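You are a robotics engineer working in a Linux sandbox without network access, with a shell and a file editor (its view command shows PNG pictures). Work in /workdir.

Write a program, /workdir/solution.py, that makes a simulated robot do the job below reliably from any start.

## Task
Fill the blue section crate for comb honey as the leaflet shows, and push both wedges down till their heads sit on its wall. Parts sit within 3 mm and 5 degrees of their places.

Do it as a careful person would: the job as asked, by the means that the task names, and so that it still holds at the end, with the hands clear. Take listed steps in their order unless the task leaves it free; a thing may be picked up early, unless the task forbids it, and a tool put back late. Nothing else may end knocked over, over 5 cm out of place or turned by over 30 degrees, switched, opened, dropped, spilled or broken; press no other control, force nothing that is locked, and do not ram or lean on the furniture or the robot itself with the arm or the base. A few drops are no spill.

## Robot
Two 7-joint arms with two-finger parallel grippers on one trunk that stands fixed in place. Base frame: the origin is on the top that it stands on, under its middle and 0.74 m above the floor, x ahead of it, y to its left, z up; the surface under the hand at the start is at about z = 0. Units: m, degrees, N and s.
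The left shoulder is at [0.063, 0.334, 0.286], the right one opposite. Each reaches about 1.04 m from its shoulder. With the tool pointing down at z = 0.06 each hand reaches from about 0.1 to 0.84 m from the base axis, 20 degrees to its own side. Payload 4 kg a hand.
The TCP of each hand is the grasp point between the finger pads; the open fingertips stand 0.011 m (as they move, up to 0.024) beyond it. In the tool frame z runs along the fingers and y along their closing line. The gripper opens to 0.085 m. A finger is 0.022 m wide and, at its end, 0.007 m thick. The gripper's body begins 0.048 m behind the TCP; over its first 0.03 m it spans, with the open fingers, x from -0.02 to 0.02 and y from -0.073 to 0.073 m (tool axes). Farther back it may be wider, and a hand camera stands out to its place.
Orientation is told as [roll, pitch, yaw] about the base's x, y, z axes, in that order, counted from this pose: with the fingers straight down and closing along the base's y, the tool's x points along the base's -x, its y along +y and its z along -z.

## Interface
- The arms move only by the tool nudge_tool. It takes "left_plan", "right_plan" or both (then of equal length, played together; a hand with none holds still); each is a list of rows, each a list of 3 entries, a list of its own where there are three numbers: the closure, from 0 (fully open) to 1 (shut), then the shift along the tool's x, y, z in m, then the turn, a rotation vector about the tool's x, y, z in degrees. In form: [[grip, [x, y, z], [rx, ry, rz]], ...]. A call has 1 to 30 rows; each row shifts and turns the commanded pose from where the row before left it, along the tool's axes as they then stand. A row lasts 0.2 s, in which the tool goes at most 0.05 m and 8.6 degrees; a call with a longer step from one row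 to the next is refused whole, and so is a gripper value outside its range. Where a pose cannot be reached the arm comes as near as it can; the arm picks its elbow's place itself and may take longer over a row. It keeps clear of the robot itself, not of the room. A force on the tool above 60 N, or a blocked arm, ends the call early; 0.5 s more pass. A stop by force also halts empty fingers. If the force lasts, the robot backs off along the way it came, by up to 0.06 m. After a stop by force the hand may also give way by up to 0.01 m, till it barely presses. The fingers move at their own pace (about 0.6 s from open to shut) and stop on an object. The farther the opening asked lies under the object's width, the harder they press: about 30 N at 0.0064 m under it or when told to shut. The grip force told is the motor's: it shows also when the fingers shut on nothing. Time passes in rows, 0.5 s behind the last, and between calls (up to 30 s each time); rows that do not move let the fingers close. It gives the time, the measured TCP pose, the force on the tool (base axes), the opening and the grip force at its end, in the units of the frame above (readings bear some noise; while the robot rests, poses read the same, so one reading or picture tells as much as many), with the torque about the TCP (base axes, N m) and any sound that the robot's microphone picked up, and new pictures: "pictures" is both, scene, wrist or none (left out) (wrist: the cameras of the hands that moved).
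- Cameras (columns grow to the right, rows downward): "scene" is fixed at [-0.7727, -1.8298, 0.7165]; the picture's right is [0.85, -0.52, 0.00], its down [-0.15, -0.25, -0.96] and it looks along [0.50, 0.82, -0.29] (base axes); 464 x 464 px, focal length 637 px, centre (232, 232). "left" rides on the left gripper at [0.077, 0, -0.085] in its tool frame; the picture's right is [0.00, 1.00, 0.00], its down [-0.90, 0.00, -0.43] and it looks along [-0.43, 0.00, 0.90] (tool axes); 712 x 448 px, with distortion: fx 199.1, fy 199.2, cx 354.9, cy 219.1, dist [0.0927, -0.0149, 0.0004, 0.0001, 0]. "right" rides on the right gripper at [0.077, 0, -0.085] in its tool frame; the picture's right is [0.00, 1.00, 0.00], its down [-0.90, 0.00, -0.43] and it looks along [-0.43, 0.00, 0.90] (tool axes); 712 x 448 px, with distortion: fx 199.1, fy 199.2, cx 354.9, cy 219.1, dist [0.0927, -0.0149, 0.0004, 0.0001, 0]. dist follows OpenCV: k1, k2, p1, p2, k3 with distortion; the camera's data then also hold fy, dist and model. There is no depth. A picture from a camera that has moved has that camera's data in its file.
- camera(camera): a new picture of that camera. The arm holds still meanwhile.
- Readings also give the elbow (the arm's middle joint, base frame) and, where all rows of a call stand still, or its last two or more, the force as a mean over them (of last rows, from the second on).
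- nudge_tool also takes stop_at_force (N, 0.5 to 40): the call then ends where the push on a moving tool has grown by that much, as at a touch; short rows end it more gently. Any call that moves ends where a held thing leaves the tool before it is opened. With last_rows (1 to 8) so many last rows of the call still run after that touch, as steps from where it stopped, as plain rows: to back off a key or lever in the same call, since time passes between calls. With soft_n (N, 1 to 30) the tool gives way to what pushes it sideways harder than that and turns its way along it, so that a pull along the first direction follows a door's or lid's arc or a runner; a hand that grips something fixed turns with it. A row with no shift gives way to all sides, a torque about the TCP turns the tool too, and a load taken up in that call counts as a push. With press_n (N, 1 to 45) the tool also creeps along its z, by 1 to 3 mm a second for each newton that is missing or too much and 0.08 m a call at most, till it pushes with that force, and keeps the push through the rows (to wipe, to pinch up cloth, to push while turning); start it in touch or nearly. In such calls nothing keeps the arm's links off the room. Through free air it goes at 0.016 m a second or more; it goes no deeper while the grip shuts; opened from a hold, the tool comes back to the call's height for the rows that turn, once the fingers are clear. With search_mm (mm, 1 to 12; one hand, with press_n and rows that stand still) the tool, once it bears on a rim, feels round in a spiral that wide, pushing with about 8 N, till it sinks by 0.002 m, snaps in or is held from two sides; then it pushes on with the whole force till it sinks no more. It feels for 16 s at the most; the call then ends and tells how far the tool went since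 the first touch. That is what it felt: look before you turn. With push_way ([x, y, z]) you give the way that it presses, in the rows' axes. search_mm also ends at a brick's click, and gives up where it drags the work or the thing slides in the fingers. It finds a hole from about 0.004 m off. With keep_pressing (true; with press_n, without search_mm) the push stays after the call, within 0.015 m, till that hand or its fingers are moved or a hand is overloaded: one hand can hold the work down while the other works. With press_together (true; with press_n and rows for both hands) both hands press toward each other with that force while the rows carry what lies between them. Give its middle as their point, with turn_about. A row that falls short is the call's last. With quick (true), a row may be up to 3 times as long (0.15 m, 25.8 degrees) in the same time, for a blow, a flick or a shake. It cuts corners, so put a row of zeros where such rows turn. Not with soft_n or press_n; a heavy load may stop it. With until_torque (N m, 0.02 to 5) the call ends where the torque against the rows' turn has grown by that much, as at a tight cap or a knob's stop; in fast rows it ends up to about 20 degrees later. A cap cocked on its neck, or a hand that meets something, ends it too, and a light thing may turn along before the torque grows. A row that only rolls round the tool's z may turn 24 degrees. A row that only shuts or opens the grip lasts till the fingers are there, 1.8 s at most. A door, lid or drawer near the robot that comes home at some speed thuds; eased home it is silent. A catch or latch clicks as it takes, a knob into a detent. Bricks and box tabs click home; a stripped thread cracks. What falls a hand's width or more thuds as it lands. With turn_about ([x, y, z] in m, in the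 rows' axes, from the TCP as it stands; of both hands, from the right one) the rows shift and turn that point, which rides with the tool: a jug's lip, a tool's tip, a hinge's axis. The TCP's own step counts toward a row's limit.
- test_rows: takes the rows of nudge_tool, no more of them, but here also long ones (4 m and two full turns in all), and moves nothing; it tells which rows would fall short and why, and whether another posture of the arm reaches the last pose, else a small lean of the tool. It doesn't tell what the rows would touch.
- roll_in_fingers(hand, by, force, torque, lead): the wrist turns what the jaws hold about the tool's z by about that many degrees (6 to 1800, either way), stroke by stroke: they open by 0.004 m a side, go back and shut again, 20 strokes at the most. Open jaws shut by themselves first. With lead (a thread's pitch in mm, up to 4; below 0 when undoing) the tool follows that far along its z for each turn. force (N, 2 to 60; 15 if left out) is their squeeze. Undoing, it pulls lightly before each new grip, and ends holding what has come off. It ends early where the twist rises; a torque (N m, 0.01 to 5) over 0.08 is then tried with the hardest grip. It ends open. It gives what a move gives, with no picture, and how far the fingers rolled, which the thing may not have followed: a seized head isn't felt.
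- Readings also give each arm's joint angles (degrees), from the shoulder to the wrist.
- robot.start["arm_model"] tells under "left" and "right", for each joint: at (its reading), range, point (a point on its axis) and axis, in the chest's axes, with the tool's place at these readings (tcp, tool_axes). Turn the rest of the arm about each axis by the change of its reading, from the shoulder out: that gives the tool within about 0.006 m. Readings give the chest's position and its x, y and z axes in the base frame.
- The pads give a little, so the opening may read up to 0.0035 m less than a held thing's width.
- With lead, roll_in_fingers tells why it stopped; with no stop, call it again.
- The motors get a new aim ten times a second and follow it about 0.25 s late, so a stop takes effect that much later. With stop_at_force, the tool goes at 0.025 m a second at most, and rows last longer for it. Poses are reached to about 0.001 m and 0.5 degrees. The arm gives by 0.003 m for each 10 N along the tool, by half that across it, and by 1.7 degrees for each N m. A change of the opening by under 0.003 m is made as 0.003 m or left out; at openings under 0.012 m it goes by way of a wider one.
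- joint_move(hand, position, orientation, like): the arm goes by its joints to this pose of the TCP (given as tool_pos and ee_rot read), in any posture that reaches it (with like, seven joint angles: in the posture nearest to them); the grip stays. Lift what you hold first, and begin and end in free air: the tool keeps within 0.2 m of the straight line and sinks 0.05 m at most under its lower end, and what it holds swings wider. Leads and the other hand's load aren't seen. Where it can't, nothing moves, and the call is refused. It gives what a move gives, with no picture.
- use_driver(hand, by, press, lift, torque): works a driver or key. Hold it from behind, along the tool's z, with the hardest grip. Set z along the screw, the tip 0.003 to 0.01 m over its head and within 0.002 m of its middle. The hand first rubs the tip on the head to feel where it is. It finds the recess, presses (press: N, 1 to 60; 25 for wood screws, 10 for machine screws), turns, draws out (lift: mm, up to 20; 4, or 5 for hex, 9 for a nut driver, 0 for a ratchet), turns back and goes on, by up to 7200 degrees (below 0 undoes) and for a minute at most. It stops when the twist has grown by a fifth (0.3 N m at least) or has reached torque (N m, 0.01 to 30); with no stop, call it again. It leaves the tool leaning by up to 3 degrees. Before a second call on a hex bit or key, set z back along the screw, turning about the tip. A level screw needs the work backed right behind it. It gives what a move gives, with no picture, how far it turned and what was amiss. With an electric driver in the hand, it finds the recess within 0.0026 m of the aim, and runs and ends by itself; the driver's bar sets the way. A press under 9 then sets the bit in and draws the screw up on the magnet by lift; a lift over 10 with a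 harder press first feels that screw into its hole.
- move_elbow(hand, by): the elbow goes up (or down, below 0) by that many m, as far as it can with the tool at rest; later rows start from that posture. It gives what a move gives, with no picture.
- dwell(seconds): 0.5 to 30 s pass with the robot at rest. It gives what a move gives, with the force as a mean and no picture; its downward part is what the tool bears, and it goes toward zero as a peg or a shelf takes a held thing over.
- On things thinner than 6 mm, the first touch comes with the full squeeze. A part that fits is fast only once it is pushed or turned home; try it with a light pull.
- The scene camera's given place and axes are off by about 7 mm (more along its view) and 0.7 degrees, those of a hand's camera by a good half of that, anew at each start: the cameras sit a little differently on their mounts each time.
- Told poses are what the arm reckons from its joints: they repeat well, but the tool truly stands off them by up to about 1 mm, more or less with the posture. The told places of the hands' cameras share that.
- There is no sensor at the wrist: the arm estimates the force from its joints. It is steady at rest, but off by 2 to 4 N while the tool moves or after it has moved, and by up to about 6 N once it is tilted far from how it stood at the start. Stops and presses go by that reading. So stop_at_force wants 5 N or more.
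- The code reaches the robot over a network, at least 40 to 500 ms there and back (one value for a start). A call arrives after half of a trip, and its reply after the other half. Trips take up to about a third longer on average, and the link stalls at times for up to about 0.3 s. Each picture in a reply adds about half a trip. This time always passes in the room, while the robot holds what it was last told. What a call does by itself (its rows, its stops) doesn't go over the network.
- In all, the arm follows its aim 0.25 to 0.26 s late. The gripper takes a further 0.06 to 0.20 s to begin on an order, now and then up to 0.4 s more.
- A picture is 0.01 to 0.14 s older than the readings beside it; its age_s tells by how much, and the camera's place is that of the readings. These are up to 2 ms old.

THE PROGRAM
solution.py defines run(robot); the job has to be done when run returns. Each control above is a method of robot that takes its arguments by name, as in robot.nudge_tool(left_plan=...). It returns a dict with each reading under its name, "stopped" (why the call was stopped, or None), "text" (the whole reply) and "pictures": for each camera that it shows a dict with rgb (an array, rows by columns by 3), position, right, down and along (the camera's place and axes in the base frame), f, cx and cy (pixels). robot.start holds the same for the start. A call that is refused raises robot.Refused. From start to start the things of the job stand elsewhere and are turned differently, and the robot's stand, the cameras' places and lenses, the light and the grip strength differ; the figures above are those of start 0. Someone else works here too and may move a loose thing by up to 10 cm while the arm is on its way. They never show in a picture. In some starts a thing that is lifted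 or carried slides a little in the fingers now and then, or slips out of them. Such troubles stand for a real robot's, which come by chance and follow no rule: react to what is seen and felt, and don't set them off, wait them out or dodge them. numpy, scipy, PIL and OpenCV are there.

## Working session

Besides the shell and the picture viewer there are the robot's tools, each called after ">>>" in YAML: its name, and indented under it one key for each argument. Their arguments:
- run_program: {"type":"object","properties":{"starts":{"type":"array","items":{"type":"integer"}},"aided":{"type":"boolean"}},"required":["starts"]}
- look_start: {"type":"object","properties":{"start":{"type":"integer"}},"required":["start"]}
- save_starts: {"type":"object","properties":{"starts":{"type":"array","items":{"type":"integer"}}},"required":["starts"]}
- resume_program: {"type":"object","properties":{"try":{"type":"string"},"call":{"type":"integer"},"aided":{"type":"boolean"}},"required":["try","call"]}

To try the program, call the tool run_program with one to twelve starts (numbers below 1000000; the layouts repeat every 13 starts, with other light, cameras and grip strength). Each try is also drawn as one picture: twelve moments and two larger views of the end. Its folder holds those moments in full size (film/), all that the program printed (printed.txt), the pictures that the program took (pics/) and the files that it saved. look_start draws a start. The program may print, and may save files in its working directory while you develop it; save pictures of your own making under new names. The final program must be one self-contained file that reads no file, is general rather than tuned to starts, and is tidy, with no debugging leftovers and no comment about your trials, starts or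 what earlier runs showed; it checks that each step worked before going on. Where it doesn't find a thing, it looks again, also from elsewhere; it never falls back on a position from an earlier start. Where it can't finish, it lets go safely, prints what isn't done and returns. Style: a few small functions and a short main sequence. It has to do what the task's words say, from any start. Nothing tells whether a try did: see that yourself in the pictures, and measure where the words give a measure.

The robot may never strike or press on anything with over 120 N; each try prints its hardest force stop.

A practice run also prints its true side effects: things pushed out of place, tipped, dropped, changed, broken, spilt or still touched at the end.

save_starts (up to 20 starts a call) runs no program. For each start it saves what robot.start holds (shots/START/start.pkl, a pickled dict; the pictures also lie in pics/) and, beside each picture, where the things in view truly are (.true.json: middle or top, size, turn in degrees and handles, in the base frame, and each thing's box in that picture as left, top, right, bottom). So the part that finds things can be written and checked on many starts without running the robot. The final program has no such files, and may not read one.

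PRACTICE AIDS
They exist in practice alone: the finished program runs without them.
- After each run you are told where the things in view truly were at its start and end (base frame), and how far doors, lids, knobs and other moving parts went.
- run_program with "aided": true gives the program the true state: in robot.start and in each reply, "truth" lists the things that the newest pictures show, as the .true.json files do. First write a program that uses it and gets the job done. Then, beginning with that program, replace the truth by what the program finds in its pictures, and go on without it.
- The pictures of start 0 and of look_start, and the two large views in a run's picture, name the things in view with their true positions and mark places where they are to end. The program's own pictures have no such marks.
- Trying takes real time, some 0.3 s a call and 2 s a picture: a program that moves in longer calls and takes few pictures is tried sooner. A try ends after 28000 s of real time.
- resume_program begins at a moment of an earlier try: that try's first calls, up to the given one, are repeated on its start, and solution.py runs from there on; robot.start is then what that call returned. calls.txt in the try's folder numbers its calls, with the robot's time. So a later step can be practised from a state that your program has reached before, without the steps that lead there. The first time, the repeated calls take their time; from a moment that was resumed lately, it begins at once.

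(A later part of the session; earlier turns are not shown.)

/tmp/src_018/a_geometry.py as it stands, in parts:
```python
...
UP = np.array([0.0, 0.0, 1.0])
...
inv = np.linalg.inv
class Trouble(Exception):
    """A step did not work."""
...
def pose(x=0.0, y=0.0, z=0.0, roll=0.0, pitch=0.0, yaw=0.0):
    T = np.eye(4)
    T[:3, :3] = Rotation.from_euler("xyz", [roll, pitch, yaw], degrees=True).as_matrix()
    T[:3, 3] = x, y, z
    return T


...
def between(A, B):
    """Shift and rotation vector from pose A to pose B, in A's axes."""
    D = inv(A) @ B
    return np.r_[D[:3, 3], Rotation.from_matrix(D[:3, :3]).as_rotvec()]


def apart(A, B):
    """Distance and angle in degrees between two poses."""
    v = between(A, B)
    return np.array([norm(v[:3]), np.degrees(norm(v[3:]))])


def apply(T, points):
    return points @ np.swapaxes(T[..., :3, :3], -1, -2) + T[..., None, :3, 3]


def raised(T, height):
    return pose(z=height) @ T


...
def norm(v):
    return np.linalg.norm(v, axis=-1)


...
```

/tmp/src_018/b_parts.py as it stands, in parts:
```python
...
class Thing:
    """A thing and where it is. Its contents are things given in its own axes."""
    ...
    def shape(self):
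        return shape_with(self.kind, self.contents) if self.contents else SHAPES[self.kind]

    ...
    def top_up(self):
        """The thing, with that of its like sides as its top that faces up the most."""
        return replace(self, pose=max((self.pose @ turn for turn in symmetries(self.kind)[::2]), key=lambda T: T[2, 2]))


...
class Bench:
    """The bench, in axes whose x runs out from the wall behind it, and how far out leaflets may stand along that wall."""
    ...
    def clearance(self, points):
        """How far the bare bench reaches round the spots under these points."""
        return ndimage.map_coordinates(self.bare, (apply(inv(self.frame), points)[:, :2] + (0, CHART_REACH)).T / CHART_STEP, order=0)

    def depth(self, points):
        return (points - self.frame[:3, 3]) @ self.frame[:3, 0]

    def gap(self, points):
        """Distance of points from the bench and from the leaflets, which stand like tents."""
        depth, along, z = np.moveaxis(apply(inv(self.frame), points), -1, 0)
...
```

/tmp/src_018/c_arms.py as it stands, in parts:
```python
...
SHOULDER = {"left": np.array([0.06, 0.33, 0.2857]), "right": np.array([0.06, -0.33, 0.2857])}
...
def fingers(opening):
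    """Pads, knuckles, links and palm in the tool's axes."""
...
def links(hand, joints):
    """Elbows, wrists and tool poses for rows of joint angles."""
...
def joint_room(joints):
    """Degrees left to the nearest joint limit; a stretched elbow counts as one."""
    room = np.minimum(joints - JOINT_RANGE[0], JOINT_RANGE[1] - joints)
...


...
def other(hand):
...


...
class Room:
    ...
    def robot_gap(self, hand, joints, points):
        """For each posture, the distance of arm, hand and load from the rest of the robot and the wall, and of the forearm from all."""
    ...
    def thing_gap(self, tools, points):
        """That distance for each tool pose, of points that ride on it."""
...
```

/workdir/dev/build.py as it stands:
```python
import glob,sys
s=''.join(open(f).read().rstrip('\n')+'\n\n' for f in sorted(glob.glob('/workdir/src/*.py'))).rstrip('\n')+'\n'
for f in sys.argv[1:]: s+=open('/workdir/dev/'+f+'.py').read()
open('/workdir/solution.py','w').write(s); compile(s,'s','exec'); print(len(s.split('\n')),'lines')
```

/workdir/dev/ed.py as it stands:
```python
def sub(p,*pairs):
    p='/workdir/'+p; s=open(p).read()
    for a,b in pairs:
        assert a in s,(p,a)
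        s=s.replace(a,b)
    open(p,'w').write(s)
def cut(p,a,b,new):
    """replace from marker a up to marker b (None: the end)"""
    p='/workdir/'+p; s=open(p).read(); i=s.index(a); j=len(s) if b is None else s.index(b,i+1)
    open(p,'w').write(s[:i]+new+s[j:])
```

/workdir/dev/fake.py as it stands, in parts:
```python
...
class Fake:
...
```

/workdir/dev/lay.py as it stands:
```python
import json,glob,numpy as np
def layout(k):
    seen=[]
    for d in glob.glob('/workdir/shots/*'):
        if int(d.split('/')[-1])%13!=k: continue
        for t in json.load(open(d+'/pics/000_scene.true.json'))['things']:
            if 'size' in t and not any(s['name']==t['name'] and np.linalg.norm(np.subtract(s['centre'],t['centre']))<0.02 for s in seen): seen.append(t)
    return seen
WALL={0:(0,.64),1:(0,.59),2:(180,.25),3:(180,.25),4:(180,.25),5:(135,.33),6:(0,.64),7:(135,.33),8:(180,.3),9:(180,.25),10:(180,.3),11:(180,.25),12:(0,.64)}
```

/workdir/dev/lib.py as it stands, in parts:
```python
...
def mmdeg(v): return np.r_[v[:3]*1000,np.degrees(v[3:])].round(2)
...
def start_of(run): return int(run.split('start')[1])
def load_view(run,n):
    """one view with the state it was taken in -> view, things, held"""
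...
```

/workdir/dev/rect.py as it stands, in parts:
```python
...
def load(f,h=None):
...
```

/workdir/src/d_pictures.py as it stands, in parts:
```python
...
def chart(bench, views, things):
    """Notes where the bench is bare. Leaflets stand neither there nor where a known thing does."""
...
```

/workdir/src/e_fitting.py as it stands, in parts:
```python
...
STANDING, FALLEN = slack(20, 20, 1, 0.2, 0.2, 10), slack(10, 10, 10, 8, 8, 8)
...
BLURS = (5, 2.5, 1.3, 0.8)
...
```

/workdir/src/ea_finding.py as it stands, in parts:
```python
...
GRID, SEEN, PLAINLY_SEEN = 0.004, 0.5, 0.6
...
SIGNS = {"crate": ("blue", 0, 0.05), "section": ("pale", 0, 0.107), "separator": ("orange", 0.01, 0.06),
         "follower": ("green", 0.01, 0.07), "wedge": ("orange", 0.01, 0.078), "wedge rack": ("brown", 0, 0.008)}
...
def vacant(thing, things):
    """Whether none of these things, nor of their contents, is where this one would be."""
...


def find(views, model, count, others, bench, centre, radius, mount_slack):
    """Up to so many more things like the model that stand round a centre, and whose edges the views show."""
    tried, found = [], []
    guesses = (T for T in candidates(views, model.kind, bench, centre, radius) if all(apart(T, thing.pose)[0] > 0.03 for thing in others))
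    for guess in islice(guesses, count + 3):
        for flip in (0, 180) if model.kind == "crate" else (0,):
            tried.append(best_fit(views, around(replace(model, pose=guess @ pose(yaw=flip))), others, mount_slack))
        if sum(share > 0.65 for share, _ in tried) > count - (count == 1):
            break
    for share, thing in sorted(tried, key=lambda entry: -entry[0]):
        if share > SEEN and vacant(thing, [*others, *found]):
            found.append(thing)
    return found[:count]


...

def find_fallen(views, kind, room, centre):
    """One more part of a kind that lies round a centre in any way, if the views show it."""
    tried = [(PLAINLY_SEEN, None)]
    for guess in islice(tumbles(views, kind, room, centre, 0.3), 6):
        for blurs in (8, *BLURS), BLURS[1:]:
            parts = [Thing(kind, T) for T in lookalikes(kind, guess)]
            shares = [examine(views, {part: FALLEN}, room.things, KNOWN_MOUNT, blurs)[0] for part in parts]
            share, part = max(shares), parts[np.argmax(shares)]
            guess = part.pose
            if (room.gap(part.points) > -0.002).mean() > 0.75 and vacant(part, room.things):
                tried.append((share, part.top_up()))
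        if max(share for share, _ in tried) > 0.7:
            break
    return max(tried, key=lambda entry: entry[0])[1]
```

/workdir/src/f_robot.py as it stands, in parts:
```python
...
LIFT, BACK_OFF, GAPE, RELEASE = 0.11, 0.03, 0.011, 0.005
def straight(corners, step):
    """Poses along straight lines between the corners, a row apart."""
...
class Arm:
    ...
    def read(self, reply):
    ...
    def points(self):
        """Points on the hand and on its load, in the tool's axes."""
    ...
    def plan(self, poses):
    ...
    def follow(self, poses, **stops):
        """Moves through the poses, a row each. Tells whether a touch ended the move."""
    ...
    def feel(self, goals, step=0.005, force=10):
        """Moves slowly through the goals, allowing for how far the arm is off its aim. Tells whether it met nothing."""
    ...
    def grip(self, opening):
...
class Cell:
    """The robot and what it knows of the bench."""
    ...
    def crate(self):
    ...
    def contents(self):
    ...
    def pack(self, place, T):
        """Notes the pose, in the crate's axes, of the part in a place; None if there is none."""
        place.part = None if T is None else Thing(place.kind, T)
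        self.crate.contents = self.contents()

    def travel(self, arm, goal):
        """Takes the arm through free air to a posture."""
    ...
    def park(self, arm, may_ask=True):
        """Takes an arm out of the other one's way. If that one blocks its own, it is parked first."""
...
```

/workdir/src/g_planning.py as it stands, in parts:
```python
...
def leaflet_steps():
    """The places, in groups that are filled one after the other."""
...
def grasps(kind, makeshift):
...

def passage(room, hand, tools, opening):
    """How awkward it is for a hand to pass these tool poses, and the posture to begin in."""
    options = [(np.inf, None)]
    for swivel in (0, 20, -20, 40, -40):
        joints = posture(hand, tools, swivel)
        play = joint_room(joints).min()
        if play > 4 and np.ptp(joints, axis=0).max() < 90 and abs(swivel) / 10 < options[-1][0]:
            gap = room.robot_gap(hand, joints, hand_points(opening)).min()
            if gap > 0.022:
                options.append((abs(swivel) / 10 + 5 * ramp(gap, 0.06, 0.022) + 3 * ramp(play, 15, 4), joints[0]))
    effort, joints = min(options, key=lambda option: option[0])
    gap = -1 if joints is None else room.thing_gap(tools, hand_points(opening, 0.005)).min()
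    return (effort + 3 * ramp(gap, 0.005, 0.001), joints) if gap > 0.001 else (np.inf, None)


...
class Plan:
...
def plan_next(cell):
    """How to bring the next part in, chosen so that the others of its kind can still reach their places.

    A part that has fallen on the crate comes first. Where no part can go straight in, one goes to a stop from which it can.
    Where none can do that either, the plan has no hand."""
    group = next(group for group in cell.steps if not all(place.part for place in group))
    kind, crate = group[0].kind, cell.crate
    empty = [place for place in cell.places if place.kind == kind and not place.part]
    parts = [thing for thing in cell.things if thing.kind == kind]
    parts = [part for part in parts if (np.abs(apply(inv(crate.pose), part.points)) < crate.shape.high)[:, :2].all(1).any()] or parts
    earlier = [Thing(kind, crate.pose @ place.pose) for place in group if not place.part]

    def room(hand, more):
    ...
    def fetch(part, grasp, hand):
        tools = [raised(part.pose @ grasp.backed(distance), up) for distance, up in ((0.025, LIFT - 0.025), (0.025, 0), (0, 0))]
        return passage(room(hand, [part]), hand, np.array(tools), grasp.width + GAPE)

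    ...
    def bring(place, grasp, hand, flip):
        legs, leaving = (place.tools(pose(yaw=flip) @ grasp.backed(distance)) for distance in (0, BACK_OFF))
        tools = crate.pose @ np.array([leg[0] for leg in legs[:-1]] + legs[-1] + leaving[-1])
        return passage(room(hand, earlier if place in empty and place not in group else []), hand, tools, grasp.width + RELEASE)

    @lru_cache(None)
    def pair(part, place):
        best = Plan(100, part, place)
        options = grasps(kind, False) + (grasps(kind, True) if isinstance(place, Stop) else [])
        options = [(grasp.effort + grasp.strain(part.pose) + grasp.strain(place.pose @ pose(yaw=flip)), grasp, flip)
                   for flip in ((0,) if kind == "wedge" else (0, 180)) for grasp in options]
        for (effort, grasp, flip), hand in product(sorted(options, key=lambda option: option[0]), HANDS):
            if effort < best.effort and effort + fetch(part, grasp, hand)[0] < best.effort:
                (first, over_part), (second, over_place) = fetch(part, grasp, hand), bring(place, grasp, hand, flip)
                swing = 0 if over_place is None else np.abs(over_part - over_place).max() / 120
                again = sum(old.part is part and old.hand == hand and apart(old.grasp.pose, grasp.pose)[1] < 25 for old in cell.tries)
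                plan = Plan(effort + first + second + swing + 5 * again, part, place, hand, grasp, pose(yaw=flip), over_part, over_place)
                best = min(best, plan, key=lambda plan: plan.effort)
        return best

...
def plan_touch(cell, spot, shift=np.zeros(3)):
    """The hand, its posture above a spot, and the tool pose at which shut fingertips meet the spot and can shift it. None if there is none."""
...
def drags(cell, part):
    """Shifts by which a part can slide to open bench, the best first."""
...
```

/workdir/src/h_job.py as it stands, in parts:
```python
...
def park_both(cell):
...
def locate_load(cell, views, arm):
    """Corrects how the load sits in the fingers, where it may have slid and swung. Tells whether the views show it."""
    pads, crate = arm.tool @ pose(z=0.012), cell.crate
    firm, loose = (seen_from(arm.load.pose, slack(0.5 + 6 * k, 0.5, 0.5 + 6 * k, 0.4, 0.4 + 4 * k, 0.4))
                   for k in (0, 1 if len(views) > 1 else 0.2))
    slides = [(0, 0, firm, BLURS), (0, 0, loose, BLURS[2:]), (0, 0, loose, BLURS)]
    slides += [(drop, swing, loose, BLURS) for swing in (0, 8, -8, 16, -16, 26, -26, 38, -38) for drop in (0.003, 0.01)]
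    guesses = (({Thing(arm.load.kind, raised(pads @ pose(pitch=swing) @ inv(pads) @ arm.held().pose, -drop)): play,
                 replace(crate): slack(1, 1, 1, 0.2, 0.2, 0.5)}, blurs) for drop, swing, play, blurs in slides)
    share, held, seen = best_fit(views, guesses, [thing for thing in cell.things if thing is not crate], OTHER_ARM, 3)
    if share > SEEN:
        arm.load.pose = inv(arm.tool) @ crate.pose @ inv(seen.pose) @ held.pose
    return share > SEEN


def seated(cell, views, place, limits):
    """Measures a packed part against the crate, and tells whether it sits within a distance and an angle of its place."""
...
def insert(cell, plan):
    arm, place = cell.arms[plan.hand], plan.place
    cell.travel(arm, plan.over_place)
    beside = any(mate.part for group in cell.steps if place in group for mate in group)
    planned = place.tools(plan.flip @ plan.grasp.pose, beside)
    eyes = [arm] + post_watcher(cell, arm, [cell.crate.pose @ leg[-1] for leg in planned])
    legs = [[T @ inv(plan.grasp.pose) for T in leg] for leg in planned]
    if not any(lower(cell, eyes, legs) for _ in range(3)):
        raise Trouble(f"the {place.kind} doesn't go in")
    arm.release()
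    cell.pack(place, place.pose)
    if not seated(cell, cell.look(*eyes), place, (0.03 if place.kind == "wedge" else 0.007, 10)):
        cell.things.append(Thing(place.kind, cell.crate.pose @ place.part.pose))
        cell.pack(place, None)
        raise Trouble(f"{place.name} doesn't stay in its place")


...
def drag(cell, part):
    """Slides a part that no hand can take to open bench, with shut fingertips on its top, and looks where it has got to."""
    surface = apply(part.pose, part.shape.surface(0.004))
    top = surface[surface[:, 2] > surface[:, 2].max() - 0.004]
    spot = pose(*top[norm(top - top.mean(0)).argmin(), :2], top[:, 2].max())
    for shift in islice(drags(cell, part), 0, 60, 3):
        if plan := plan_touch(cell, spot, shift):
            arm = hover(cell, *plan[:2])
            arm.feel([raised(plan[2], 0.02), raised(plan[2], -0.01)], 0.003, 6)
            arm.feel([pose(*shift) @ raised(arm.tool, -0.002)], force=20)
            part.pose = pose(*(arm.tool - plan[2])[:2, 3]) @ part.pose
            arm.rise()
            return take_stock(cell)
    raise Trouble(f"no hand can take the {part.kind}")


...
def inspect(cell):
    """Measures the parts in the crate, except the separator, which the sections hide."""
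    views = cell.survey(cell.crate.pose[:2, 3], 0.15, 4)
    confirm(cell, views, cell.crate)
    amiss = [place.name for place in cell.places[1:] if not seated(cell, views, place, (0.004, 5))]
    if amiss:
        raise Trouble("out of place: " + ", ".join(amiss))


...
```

View /tmp/m.png

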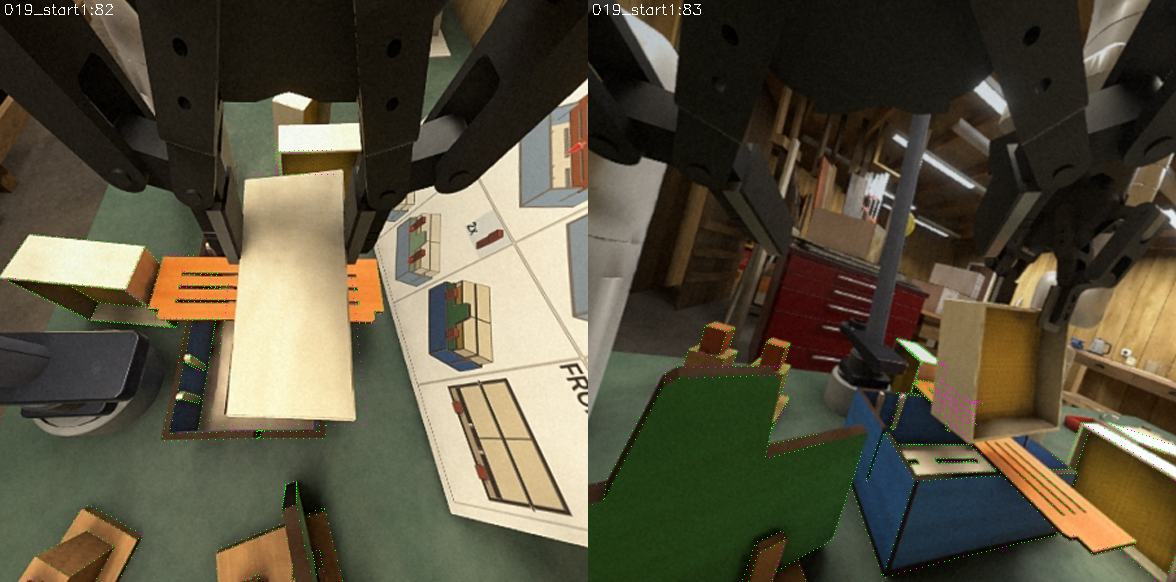

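```bash
cd /workdir && cp -r src /tmp/src_019 && python - <<'E'
exec(open('dev/ed.py').read())
sub('src/ea_finding.py',
("""        if share > SEEN and vacant(thing, [*others, *found]):
""","""        if share > SEEN + 0.05 and abs(thing.pose[2, 3] - SIGNS[thing.kind][1]) < 0.006 and vacant(thing, [*others, *found]):
"""),
("""def find_fallen(views""","""def resting(part, room):
    \"\"\"Whether a part is in nothing, and lies on something known or as low as on the flat things about.\"\"\"
    gaps = room.gap(part.points)
    return (gaps > -0.002).mean() > 0.75 and (gaps.min() < 0.006 or part.points[:, 2].min() < 0.05)


def find_fallen(views"""),
("if (room.gap(part.points) > -0.002).mean() > 0.75 and vacant","if resting(part, room) and vacant"))
sub('src/g_planning.py',
('''def passage(room, hand, tools, opening):
    """How awkward it is for a hand to pass these tool poses, and the posture to begin in."""''',
'''def passage(room, hand, tools, opening, load=np.zeros((0, 3))):
    """How awkward it is for a hand to pass these tool poses, and the posture to begin in, which leaves room for a load's points."""'''),
("            if gap > 0.022:\n","            if gap > 0.022 and room.robot_gap(hand, joints[0], load)[0] > 0.004:\n"),
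("hand, np.array(tools), grasp.width + GAPE)","hand, np.array(tools), grasp.width + GAPE, Thing(kind, inv(grasp.pose)).points)"),
("""        return passage(room(hand, earlier if place in empty and place not in group else []), hand, tools, grasp.width + RELEASE)
""","""        more = earlier if place in empty and place not in group else []
        return passage(room(hand, more), hand, tools, grasp.width + RELEASE, Thing(kind, inv(grasp.pose)).points)
"""),
("""        options = grasps(kind, False) + (grasps(kind, True) if isinstance(place, Stop) else [])
""","""        askew = kind == "section" and abs(part.pose[2, 1]) > 0.2
        options = grasps(kind, False) + grasps(kind, True) if isinstance(place, Stop) else [] if askew else grasps(kind, False)
"""),
("""Where no part can go straight in, one goes to a stop from which it can.
    Where none can do that either, the plan has no hand.""","""Where no part can go straight in, one goes to a stop from which it can;
    so does a section that leans, as it may roll between the fingers. Where none can do that either, the plan has no hand."""))
sub('src/h_job.py',
("""    slides = [(0, 0, firm, BLURS), (0, 0, loose, BLURS[2:]), (0, 0, loose, BLURS)]
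""","""    slides = [(0, 0, firm, BLURS), (0, 0, loose, BLURS[2:]), (0, 0, loose, BLURS), (0, 0, FALLEN, (8, *BLURS))]
"""),
("""            arm.feel([raised(plan[2], 0.02), raised(plan[2], -0.01)], 0.003, 6)
            arm.feel([pose(*shift) @ raised(arm.tool, -0.002)], force=20)
""","""            arm.feel([raised(plan[2], 0.02), raised(plan[2], 0.002)])
            way = [arm.aim] * 8 + straight([arm.aim, pose(*shift) @ arm.aim], 0.013)
            arm.follow(way, press_n=9, push_way=(-arm.aim[2, :3]).tolist())
"""),
("""        cell.things.append(Thing(place.kind, cell.crate.pose @ place.part.pose))
        cell.pack(place, None)
""","""        cell.unpack(place)
"""),
('''    """Measures the parts in the crate, except the separator, which the sections hide."""''',
'''    """Measures the parts in the crate, except the separator, which the sections hide. A wedge that is amiss is to be set anew."""'''),
("""    amiss = [place.name for place in cell.places[1:] if not seated(cell, views, place, (0.004, 5))]
    if amiss:
        raise Trouble("out of place: " + ", ".join(amiss))
""","""    amiss = [place for place in cell.places[1:] if not seated(cell, views, place, (0.004, 5))]
    for place in amiss:
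        if place.kind == "wedge":
            cell.unpack(place)
    if amiss:
        raise Trouble("out of place: " + ", ".join(place.name for place in amiss))
"""))
sub('src/f_robot.py',
('''        """Notes the pose, in the crate's axes, of the part in a place; None if there is none."""
        place.part = None if T is None else Thing(place.kind, T)
        self.crate.contents = self.contents()
''','''        """Notes the pose, in the crate's axes, of the part in a place."""
        place.part = Thing(place.kind, T)
        self.crate.contents = self.contents()

    def unpack(self, place):
        """Counts the part in a place among the loose things again."""
        self.things.append(Thing(place.kind, self.crate.pose @ place.part.pose))
        place.part = None
        self.crate.contents = self.contents()
'''))
E
cat > /tmp/roll.py <<'E'
exec(open('/workdir/dev/lib.py').read())
v,th,held=load_view('019_start1',82); w=load_view('019_start1',83)[0]
a=v.d['arms']['left']; arm=NS(tool=a['tool'],load=Thing(*a['load'])); arm.held=lambda:Thing('section',arm.tool@arm.load.pose)
cell=NS(things=th,crate=th[0]); b=arm.held().pose
old=examine
def examine(*a,**k):
    r=old(*a,**k); print(np.round(r,2),mmdeg(between(b,next(iter(a[1])).pose))); return r
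print(locate_load(cell,[v,w],arm),arm.held().middle)
E
OMP_NUM_THREADS=1 python /tmp/roll.py
```

```text
[0.35 0.77] [ 0.56  0.43  0.38 -0.75  0.27 -0.38]
[0.28 0.78] [ 1.95  0.1  -0.67 -0.04 -0.58 -0.01]
[0.46 0.78] [18.47 -0.37 -7.27  0.12 -8.97 -0.05]
[0.75 0.78] [ 17.95 -15.92  -5.95  -8.42  -9.05  -1.12]
True [0.21  0.017 0.172]
```

```bash
cd /workdir && python - <<'E'
exec(open('dev/ed.py').read())
sub('src/h_job.py',
("""(0, 0, loose, BLURS), (0, 0, FALLEN, (8, *BLURS))]
""","""(0, 0, loose, BLURS)]
    slides += [(0, 0, FALLEN, (8, *BLURS))] if arm.load.kind == "section" else []
"""))
E
cat dev/t_fall.py; cat dev/fake.py; cat dev/t_plan.py
```

```text
exec(open('/workdir/dev/droplist.py').read())
import time
def cases():
    for run,kind,ns,T in drops():
        before=truths(run,range(3,ns[0]),kind); mid=Thing(kind,T).middle
        new=[t for t in truths(run,ns,kind) if not any(norm(np.subtract(s['centre'],t['centre']))<0.004 for s in before)]
        if not any(t['centre'][2]>0 for t in new): continue
        vs=[load_view(run,n) for n in ns]; cams={}
        for v,_,_ in vs: v.camera=cams.setdefault(v.name,v.camera)
        th=vs[0][1]; views=[v[0] for v in vs]
        i=min((i for i,t in enumerate(th) if t.kind==kind),key=lambda i:1,default=None)
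        L=layout(start_of(run)%13); sep,fol=[np.array(next(t for t in L if t['name']==k)['centre']) for k in('slotted separator','follower board')]
        d=fol-sep; th.append(Thing('board rack',pose(*(fol+sep)[:2]/2,yaw=np.degrees(np.arctan2(-d[0],d[1])))))
        alltrue=truths(run,ns,kind)
        th=[t for t in th if t.kind!=kind or any(norm(t.middle-s['centre'])<0.006 for s in alltrue)]
        yield run,kind,ns,mid,views,th,Bench(*views[0].d['bench']),new,alltrue
if sys.argv[0].endswith('t_fall.py'):
  for run,kind,ns,mid,views,th,bench,new,alltrue in islice(cases(),int(sys.argv[1]),None,int(sys.argv[2])):
    t0=time.time(); c=list(islice(tumbles(views,kind,Room(bench,th,None),mid[:2],0.35),4))
    print(run[9:],kind[:3],ns[0],f'{time.time()-t0:.0f}s',' | '.join(f"{s:.2f} d{min(norm(Thing(kind,T).middle-t['centre']) for t in alltrue)*1000:.0f}" for T,s in c),flush=True)
# kinematic stand-in for the robot, for offline checks of the planner
class Fake:
    class Refused(Exception): pass
    def __init__(s,start):
        s.start=start; s.st=dict(start); s.t=0
        s.T={h:pose(*start[h+'_tool_pos'],*start[h+'_ee_rot'])@DOWN for h in HANDS}
    def rep(s,h=None,q=None):
        if h:
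            T=s.T[h]; s.st[h+'_tool_pos']=T[:3,3].tolist(); s.st[h+'_ee_rot']=Rotation.from_matrix((T@DOWN)[:3,:3]).as_euler('xyz',degrees=True).tolist()
            s.st[h+'_joint angles']=list(posture(h,T)[0] if q is None else q)
        s.st['time']=s.t; s.st['text']=''; return dict(s.st)
    def nudge_tool(s,**k):
        h='left' if 'left_plan' in k else 'right'; rows=k[h+'_plan']; assert 1<=len(rows)<=30
        for g,d,r in rows:
            assert norm(d)<=0.05 and norm(r)<=8.6,(d,r)
            s.T[h]=s.T[h]@twist(np.r_[d,np.radians(r)]); s.st[h+'_gripper_width']=0.085*(1-g); s.t+=0.2
        s.t+=0.7
        return s.rep(h)
    def test_rows(s,**k): return {'text':''}
    def joint_move(s,hand,position,orientation,like):
        s.T[hand]=pose(*position,*orientation)@DOWN; s.t+=4; return s.rep(hand,like)
    def dwell(s,seconds): s.t+=seconds; return s.rep()
    def camera(s,camera): return {'pictures':{camera:s.start['pictures'][camera]}}
exec(open('/workdir/dev/lib.py').read()); exec(open('/workdir/dev/fake.py').read())
import time
from multiprocessing import Pool
cv2.setNumThreads(1)
def setup(s):
    st=pickle.load(open(f'/workdir/shots/{s}/start.pkl','rb')); cell=Cell(Fake(st),leaflet_steps())
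    park_both(cell); cell.things=true_things(s)
    cell.bench=Bench(*pickle.load(open(sorted(glob.glob(f'/workdir/dev/bench{s%13}_*'))[0],'rb')))
    return cell
def one(s):
    t0=time.time(); out=[]
    try:
        cell=setup(s)
        for _ in range(8):
            p=plan_next(cell); arm=cell.arms[p.hand]
            tool=p.grasp.pose; tilt=np.degrees(np.arccos(-tool[2,2]))
            out.append(f"{p.hand[0]}{p.effort:.0f}/{tilt:.0f}")
            cell.park(cell.arms[other(p.hand)]); arm.grip(p.grasp.width+GAPE); cell.travel(arm,p.over_part)
            cell.things.remove(p.part); arm.empty=0; arm.load=Thing(p.part.kind,inv(p.grasp.pose)); cs=route(cell.room(arm.hand),arm.hand,arm.joints,p.over_place,arm.points(),arm.load)
            L=links(arm.hand,joint_line(cs,3))[2]@arm.load.pose; z,t=L[:,2,3].max()*100,np.degrees(np.arccos(L[:,2,2].clip(-1,1).min()))
            if z>15.5 or t>9: out[-1]+=f"(z{z:.0f},t{t:.0f})"
            arm.swing(p.over_place)
            tl=[cell.crate.pose@leg[-1] for leg in p.place.tools(p.flip@p.grasp.pose)]; w=post_watcher(cell,arm,tl)
            d=(w[0].tool@w[0].camera.mount)[:3,3]-tl[1][:3,3] if w else None
            out[-1]+=f"[{norm(d)*100:.0f},{abs(unit(d)@tl[1][:3,1]):.1f}]" if w else '[-]'; arm.load=None
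            cell.pack(p.place,p.place.pose)
        for w in cell.steps[-1]:
            h,q,T=plan_touch(cell,cell.crate.pose@w.pose@pose(z=.082)); out.append(f"P{h[0]}{np.degrees(np.arccos(-T[2,2].round(6))):.0f}")
    except Trouble as e: out.append(str(e))
    return f"{s%13} "+' '.join(out)+f' {time.time()-t0:.0f}s'
if __name__=='__main__':
  with Pool(2) as p:
    for l in p.imap(one,[int(a) for a in sys.argv[1:]] or [0,1,2,3,4,5,6,20,8,9,10,11,12]): print(l,flush=True)
```

```bash
cd /workdir && cat > dev/t_state.py <<'E'
# plans offline from the state of a run's view: t_state.py run:view ...
exec(open('/workdir/dev/lib.py').read()); exec(open('/workdir/dev/fake.py').read())
import time
cv2.setNumThreads(1)
def setup(run,n):
    v,th,_=load_view(run,n); st=pickle.load(open(f'/workdir/shots/{[0,1,2,3,4,5,6,20,8,9,10,11,12][start_of(run)%13]}/start.pkl','rb'))
    cell=Cell(Fake(st),leaflet_steps()); cell.bench=Bench(*v.d['bench']); park_both(cell); cell.things=th
    views=[load_view(run,i)[0] for i in range(max(3,n-13),n)]; keep=cell.bench.stations,cell.bench.feet; chart(cell.bench,views,th); cell.bench.stations,cell.bench.feet=keep
    for p in cell.places: p.part=next((c for c in cell.crate.contents if c.kind==p.kind and norm((c.pose-p.pose)[:3,3])<0.03),None)
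    last=max([i for i,g in enumerate(cell.steps) if any(p.part for p in g)],default=0)
    for g in cell.steps[:last]:
        for p in g: p.part=p.part or Thing(p.kind,p.pose)
    return cell
def show(p): 
    a,b=p.part.pose@p.grasp.pose,p.place.pose@p.flip@p.grasp.pose
    return f"{'STOP z%.0f'%(p.place.pose[2,3]*1000) if isinstance(p.place,Stop) else 'in'} {p.hand[0]} e{p.effort:.0f} w{p.grasp.width*1000:.0f} lean {np.degrees(np.arccos(-a[2,2].clip(-1,1))):.0f}>{np.degrees(np.arccos(-b[2,2].clip(-1,1))):.0f}"
def story(cell):
    global take_stock
    t0=time.time(); out=[]; take_stock=lambda c:None
    try:
        for _ in range(4):
            p=plan_next(cell); cell.tries.append(p)
            if not p.hand:
                b=p.part.middle; drag(cell,p.part); out.append(f'drag {(p.part.middle-b)[:2]*100}'); continue
            out.append(show(p)); arm=cell.arms[p.hand]
            cell.park(cell.arms[other(p.hand)]); arm.grip(p.grasp.width+GAPE); cell.travel(arm,p.over_part)
            cell.things.remove(p.part); arm.empty=0; arm.load=Thing(p.part.kind,inv(p.grasp.pose)); cell.travel(arm,p.over_place); arm.load=None
            if not isinstance(p.place,Stop): break
            cell.things.append(Thing(p.part.kind,cell.crate.pose@p.place.pose@p.flip).top_up())
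    except Trouble as e: out.append('** '+str(e))
    return ' | '.join(out)+f' {time.time()-t0:.0f}s'
if sys.argv[0].endswith('t_state.py'):
  for a in sys.argv[1:]:
    run,n=a.split(':'); print(a,story(setup(run,int(n))),flush=True)
E
export OMP_NUM_THREADS=1; python dev/t_state.py 019_start1:27 019_start20:172 019_start20:185 & python dev/t_state.py 019_start12:201 019_start12:214; wait
```

```text
019_start12:201 drag [-1.71   4.698] | STOP z9 r e8 w24 lean 30>30 | in l e25 w24 lean 50>40 | ** no free way for the left arm 71s
019_start1:27 STOP z109 r e6 w74 lean 20>20 | in l e18 w3 lean 90>20 115s
019_start12:214 drag [ 0. 11.] | STOP z9 r e12 w24 lean 39>40 | in l e20 w24 lean 50>40 | ** no free way for the left arm 59s
019_start20:172 drag [-10.725  -8.999] | STOP z12 r e2 w20 lean 1>0 | in l e17 w20 lean 60>30 56s
019_start20:185 ** no hand can take the wedge 15s
```

```bash
cd /workdir && python - <<'E'
exec(open('dev/ed.py').read())
sub('src/g_planning.py',
("""again = sum(old.part is part and old.hand == hand and apart(old.grasp.pose, grasp.pose)[1] < 25 for old in cell.tries)""",
"""again = sum((apart(old.part.pose @ old.grasp.pose, part.pose @ grasp.pose) < (0.02, 25)).all() for old in cell.tries if old.hand == hand)"""))
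E
cat > /tmp/a.py <<'E'
exec(open('/workdir/dev/t_state.py').read())
cell=setup('019_start12',214)
old=route
def route(room,hand,a,b,points,load=None,ease=1):
    try: return old(room,hand,a,b,points,load,ease)
    except Trouble:
        if ease==1:
            j=np.array([a,b]); T=links(hand,j)[2]; print(hand,a.round(),b.round(),bool(load),T[:,:3,3],T[:,:3,2],room.robot_gap(hand,j,points),room.thing_gap(T,points),joint_room(j),room.other_arm)
            pickle.dump((room.bench.frame,room.bench.stations,room.bench.feet,[(t.kind,t.pose,[(c.kind,c.pose) for c in t.contents]) for t in room.things],room.other_arm,hand,a,b,points,load and (load.kind,load.pose)),open('/tmp/route.pkl','wb'))
        raise
print(story(cell)); print(cell.bench.frame)
E
OMP_NUM_THREADS=1 python /tmp/a.py
```

```text
left [-90.  -1.  -0. 102.  -0.  80.  -0.] [ 143.   63.   46.   79.    7.   67. -113.] False [[ 0.06   0.63   0.34 ]
 [ 0.007 -0.168  0.11 ]] [[-0.    -0.    -1.   ]
 [ 0.766 -0.021 -0.643]] [0.195 0.076] [0.318 0.087] [37.427 31.608] [-90.     -1.254  -0.    101.681  -0.     79.573  -0.   ]
drag [ 0. 11.] | STOP z9 r e12 w24 lean 39>40 | in l e20 w24 lean 50>40 | ** no free way for the left arm 58s
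[[-1.   -0.    0.    0.64]
 [ 0.   -1.    0.    0.  ]
 [ 0.    0.    1.    0.  ]
 [ 0.    0.    0.    1.  ]]
```

```bash
cd /workdir && cat > /tmp/a.py <<'E'
exec(open('/workdir/dev/t_state.py').read())
cell=setup('019_start20',185)
part=[t for t in cell.things if t.kind=='wedge'][0]
print(part.pose, cell.bench.depth(part.points).min(), cell.bench.gap(part.points+0.004*UP).min(), cell.bench.clearance(part.points).min())
d=list(drags(cell,part)); print(len(d),np.array(d[:5]))
surface = apply(part.pose, part.shape.surface(0.004)); top = surface[surface[:, 2] > surface[:, 2].max() - 0.004]
spot = pose(*top[norm(top - top.mean(0)).argmin(), :2], top[:, 2].max()); print(spot[:3,3],plan_touch(cell,spot))
k=600; im=np.uint8(np.minimum(cell.bench.bare/0.03,1)*200); im=cv2.cvtColor(cv2.resize(im,None,fx=3,fy=3,interpolation=cv2.INTER_NEAREST),cv2.COLOR_GRAY2BGR)
def px(p): l=apply(inv(cell.bench.frame),np.atleast_2d(p)); return np.c_[(l[:,1]+1.5)*k,l[:,0]*k].astype(int)
for t in cell.things:
    for p in px(t.points): cv2.circle(im,tuple(map(int,p)),1,(0,0,255) if t is part else (255,120,0),-1)
for s in SHOULDER.values(): cv2.circle(im,tuple(map(int,px(s)[0])),30,(0,255,255))
for s,f in zip(cell.bench.stations,cell.bench.feet): cv2.circle(im,(int((s+1.5)*k),int(f*k)),1,(0,255,0),-1)
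c=px(part.middle)[0]; cv2.imwrite('/tmp/m.png',cv2.resize(im[:,max(c[0]-330,0):c[0]+330],None,fx=1.5,fy=1.5))
E
OMP_NUM_THREADS=1 python /tmp/a.py
```

```text
[[ 0.501 -0.142  0.854  0.333]
 [ 0.865  0.075 -0.496  0.393]
 [ 0.006  0.987  0.16   0.001]
 [ 0.     0.     0.     1.   ]] 0.23491482047898846 0.0018623851245254638 0.0
16 [[-0.13  -0.225  0.   ]
 [-0.167 -0.199  0.   ]
 [-0.148 -0.176  0.   ]
 [-0.115 -0.199  0.   ]
 [-0.129 -0.153  0.   ]]
[0.393 0.36  0.024] ('left', array([-15.757,  13.711,   0.   , 133.834, -26.868,  24.222,  69.561]), array([[ 0.837, -0.5  ,  0.224,  0.388],
       [-0.483, -0.866, -0.129,  0.363],
       [ 0.259,  0.   , -0.966,  0.05 ],
       [ 0.   ,  0.   ,  0.   ,  1.   ]]))
```

View /tmp/m.png

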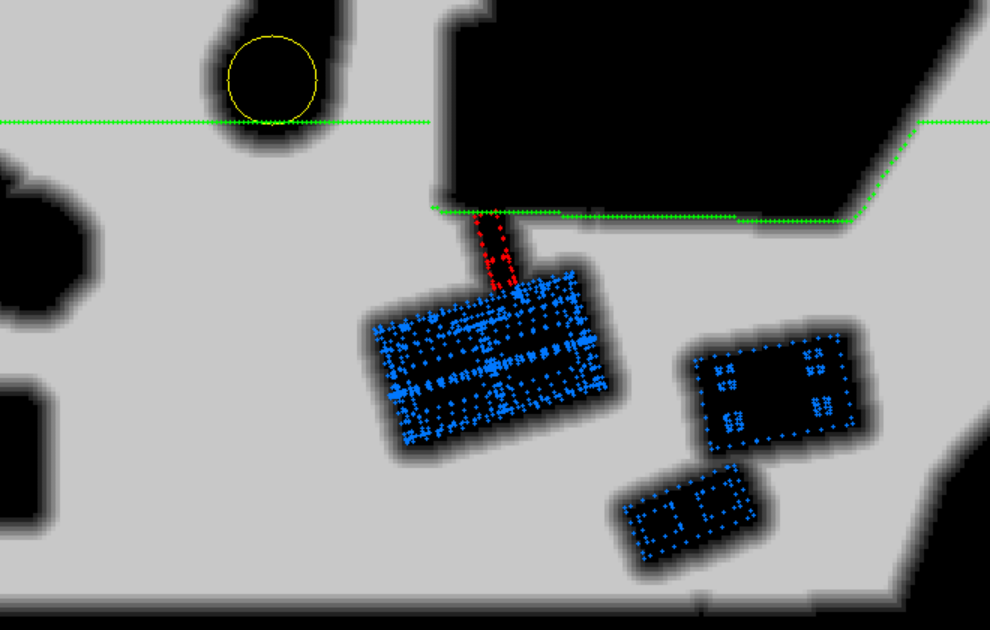

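```bash
cd /workdir && python - <<'E'
exec(open('dev/ed.py').read())
sub('src/h_job.py',("for shift in islice(drags(cell, part), 0, 60, 3):","for shift in drags(cell, part):"))
E
export OMP_NUM_THREADS=1; python dev/t_state.py 019_start20:185; timeout 560 python dev/t_plan.py
```

```text
019_start20:185 ** no hand can take the wedge 32s
0 r9/20[32,0.5] r13/20[28,0.7] l9/20[36,0.4] r5/0[37,0.6] l4/10[28,0.5] r6/10[31,0.7] r10/20[31,0.5] r4/10[28,1.0] Pr0 Pl0 50s
1 l5/0(z17,t4)[29,0.6] l15/40(z17,t5)[-] l12/30(z16,t6)[37,0.7] l11/20[30,0.9] r3/0[30,0.7] l2/0[28,0.8] l11/0(z17,t2)[28,0.9] l3/0[27,0.8] Pr0 Pl0 107s
2 l6/10[28,0.4] l8/30[28,0.8] l3/10[30,0.7] r5/30[25,0.5] l3/0[31,0.7] l3/0[28,0.8] l2/10[27,1.0] l0/0[30,0.9] Pl0 Pl0 35s
3 l5/0[35,0.5] r15/40[26,0.8] r8/30[31,1.0] l7/30[26,0.8] r6/0[29,0.7] l3/10[30,0.7] r3/10[29,0.9] l0/0[31,0.9] Pr15 Pl0 38s
4 l7/0[36,0.4] r10/30[31,1.0] r8/30[25,0.9] r5/0[27,0.6] l4/10[26,0.8] l3/10[25,0.5] r3/10[28,1.0] l0/0[30,0.9] Pr0 Pl0 44s
5 l3/0[32,0.6] l1/0[29,0.8] l1/0[29,0.8] l3/0[28,0.8] l2/0[28,0.8] l1/0[23,0.8] l0/0(z16,t0)[27,1.0] l0/0[28,0.9] Pl0 Pl0 15s
6 l3/0[37,0.5] r6/0[28,0.8] r2/0[29,0.8] r6/10[32,0.8] l4/0[30,0.6] r1/0[31,0.8] l6/0[33,1.0] l5/0(z17,t0)[32,0.9] Pl0 Pl0 28s
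7 l3/0[27,0.8] l1/0[33,0.8] l1/0[33,0.8] r8/30[26,0.9] l3/0[28,0.8] l3/0[27,0.8] l3/10[27,0.9] l2/0[28,1.0] Pl0 Pl0 34s
8 l3/0[28,0.5] l12/20[29,0.8] l5/20[30,0.8] r7/30[27,0.8] l3/0[32,0.8] l2/0[28,0.8] l2/20[27,1.0] l0/0[27,1.0] Pl0 Pl0 28s
9 l3/0[38,0.7] r6/30[28,0.9] r2/10[30,0.9] r19/30[30,0.9] l7/40[29,1.0] l3/0[27,1.0] l4/30[27,0.8] l1/0[26,0.8] Pl0 Pl0 30s
10 l4/10[27,0.8] l7/30[39,1.0] l5/20[28,0.9] l12/20[34,1.0] l3/0[29,1.0] l2/0[27,0.8] l2/0[31,0.8] l1/0[36,0.7] Pl0 Pl0 31s
11 l8/20[27,0.6] r7/20[30,0.4] r2/10[31,0.8] r5/0[32,0.8] r2/0[34,0.7] l5/0[28,0.8] l2/10[27,1.0] l1/0[31,0.9] Pr0 Pr0 37s
12 r3/0(z17,t1)[35,1.0] r5/30[32,1.0] r4/20[28,1.0] r11/30[34,0.9] r7/20[30,0.9] r3/10[24,1.0] r6/30[27,0.7] r1/0[27,0.5] Pr0 Pr15 51s
```

```bash
cd /workdir && python dev/build.py hooks
```

```text
1808 lines
```

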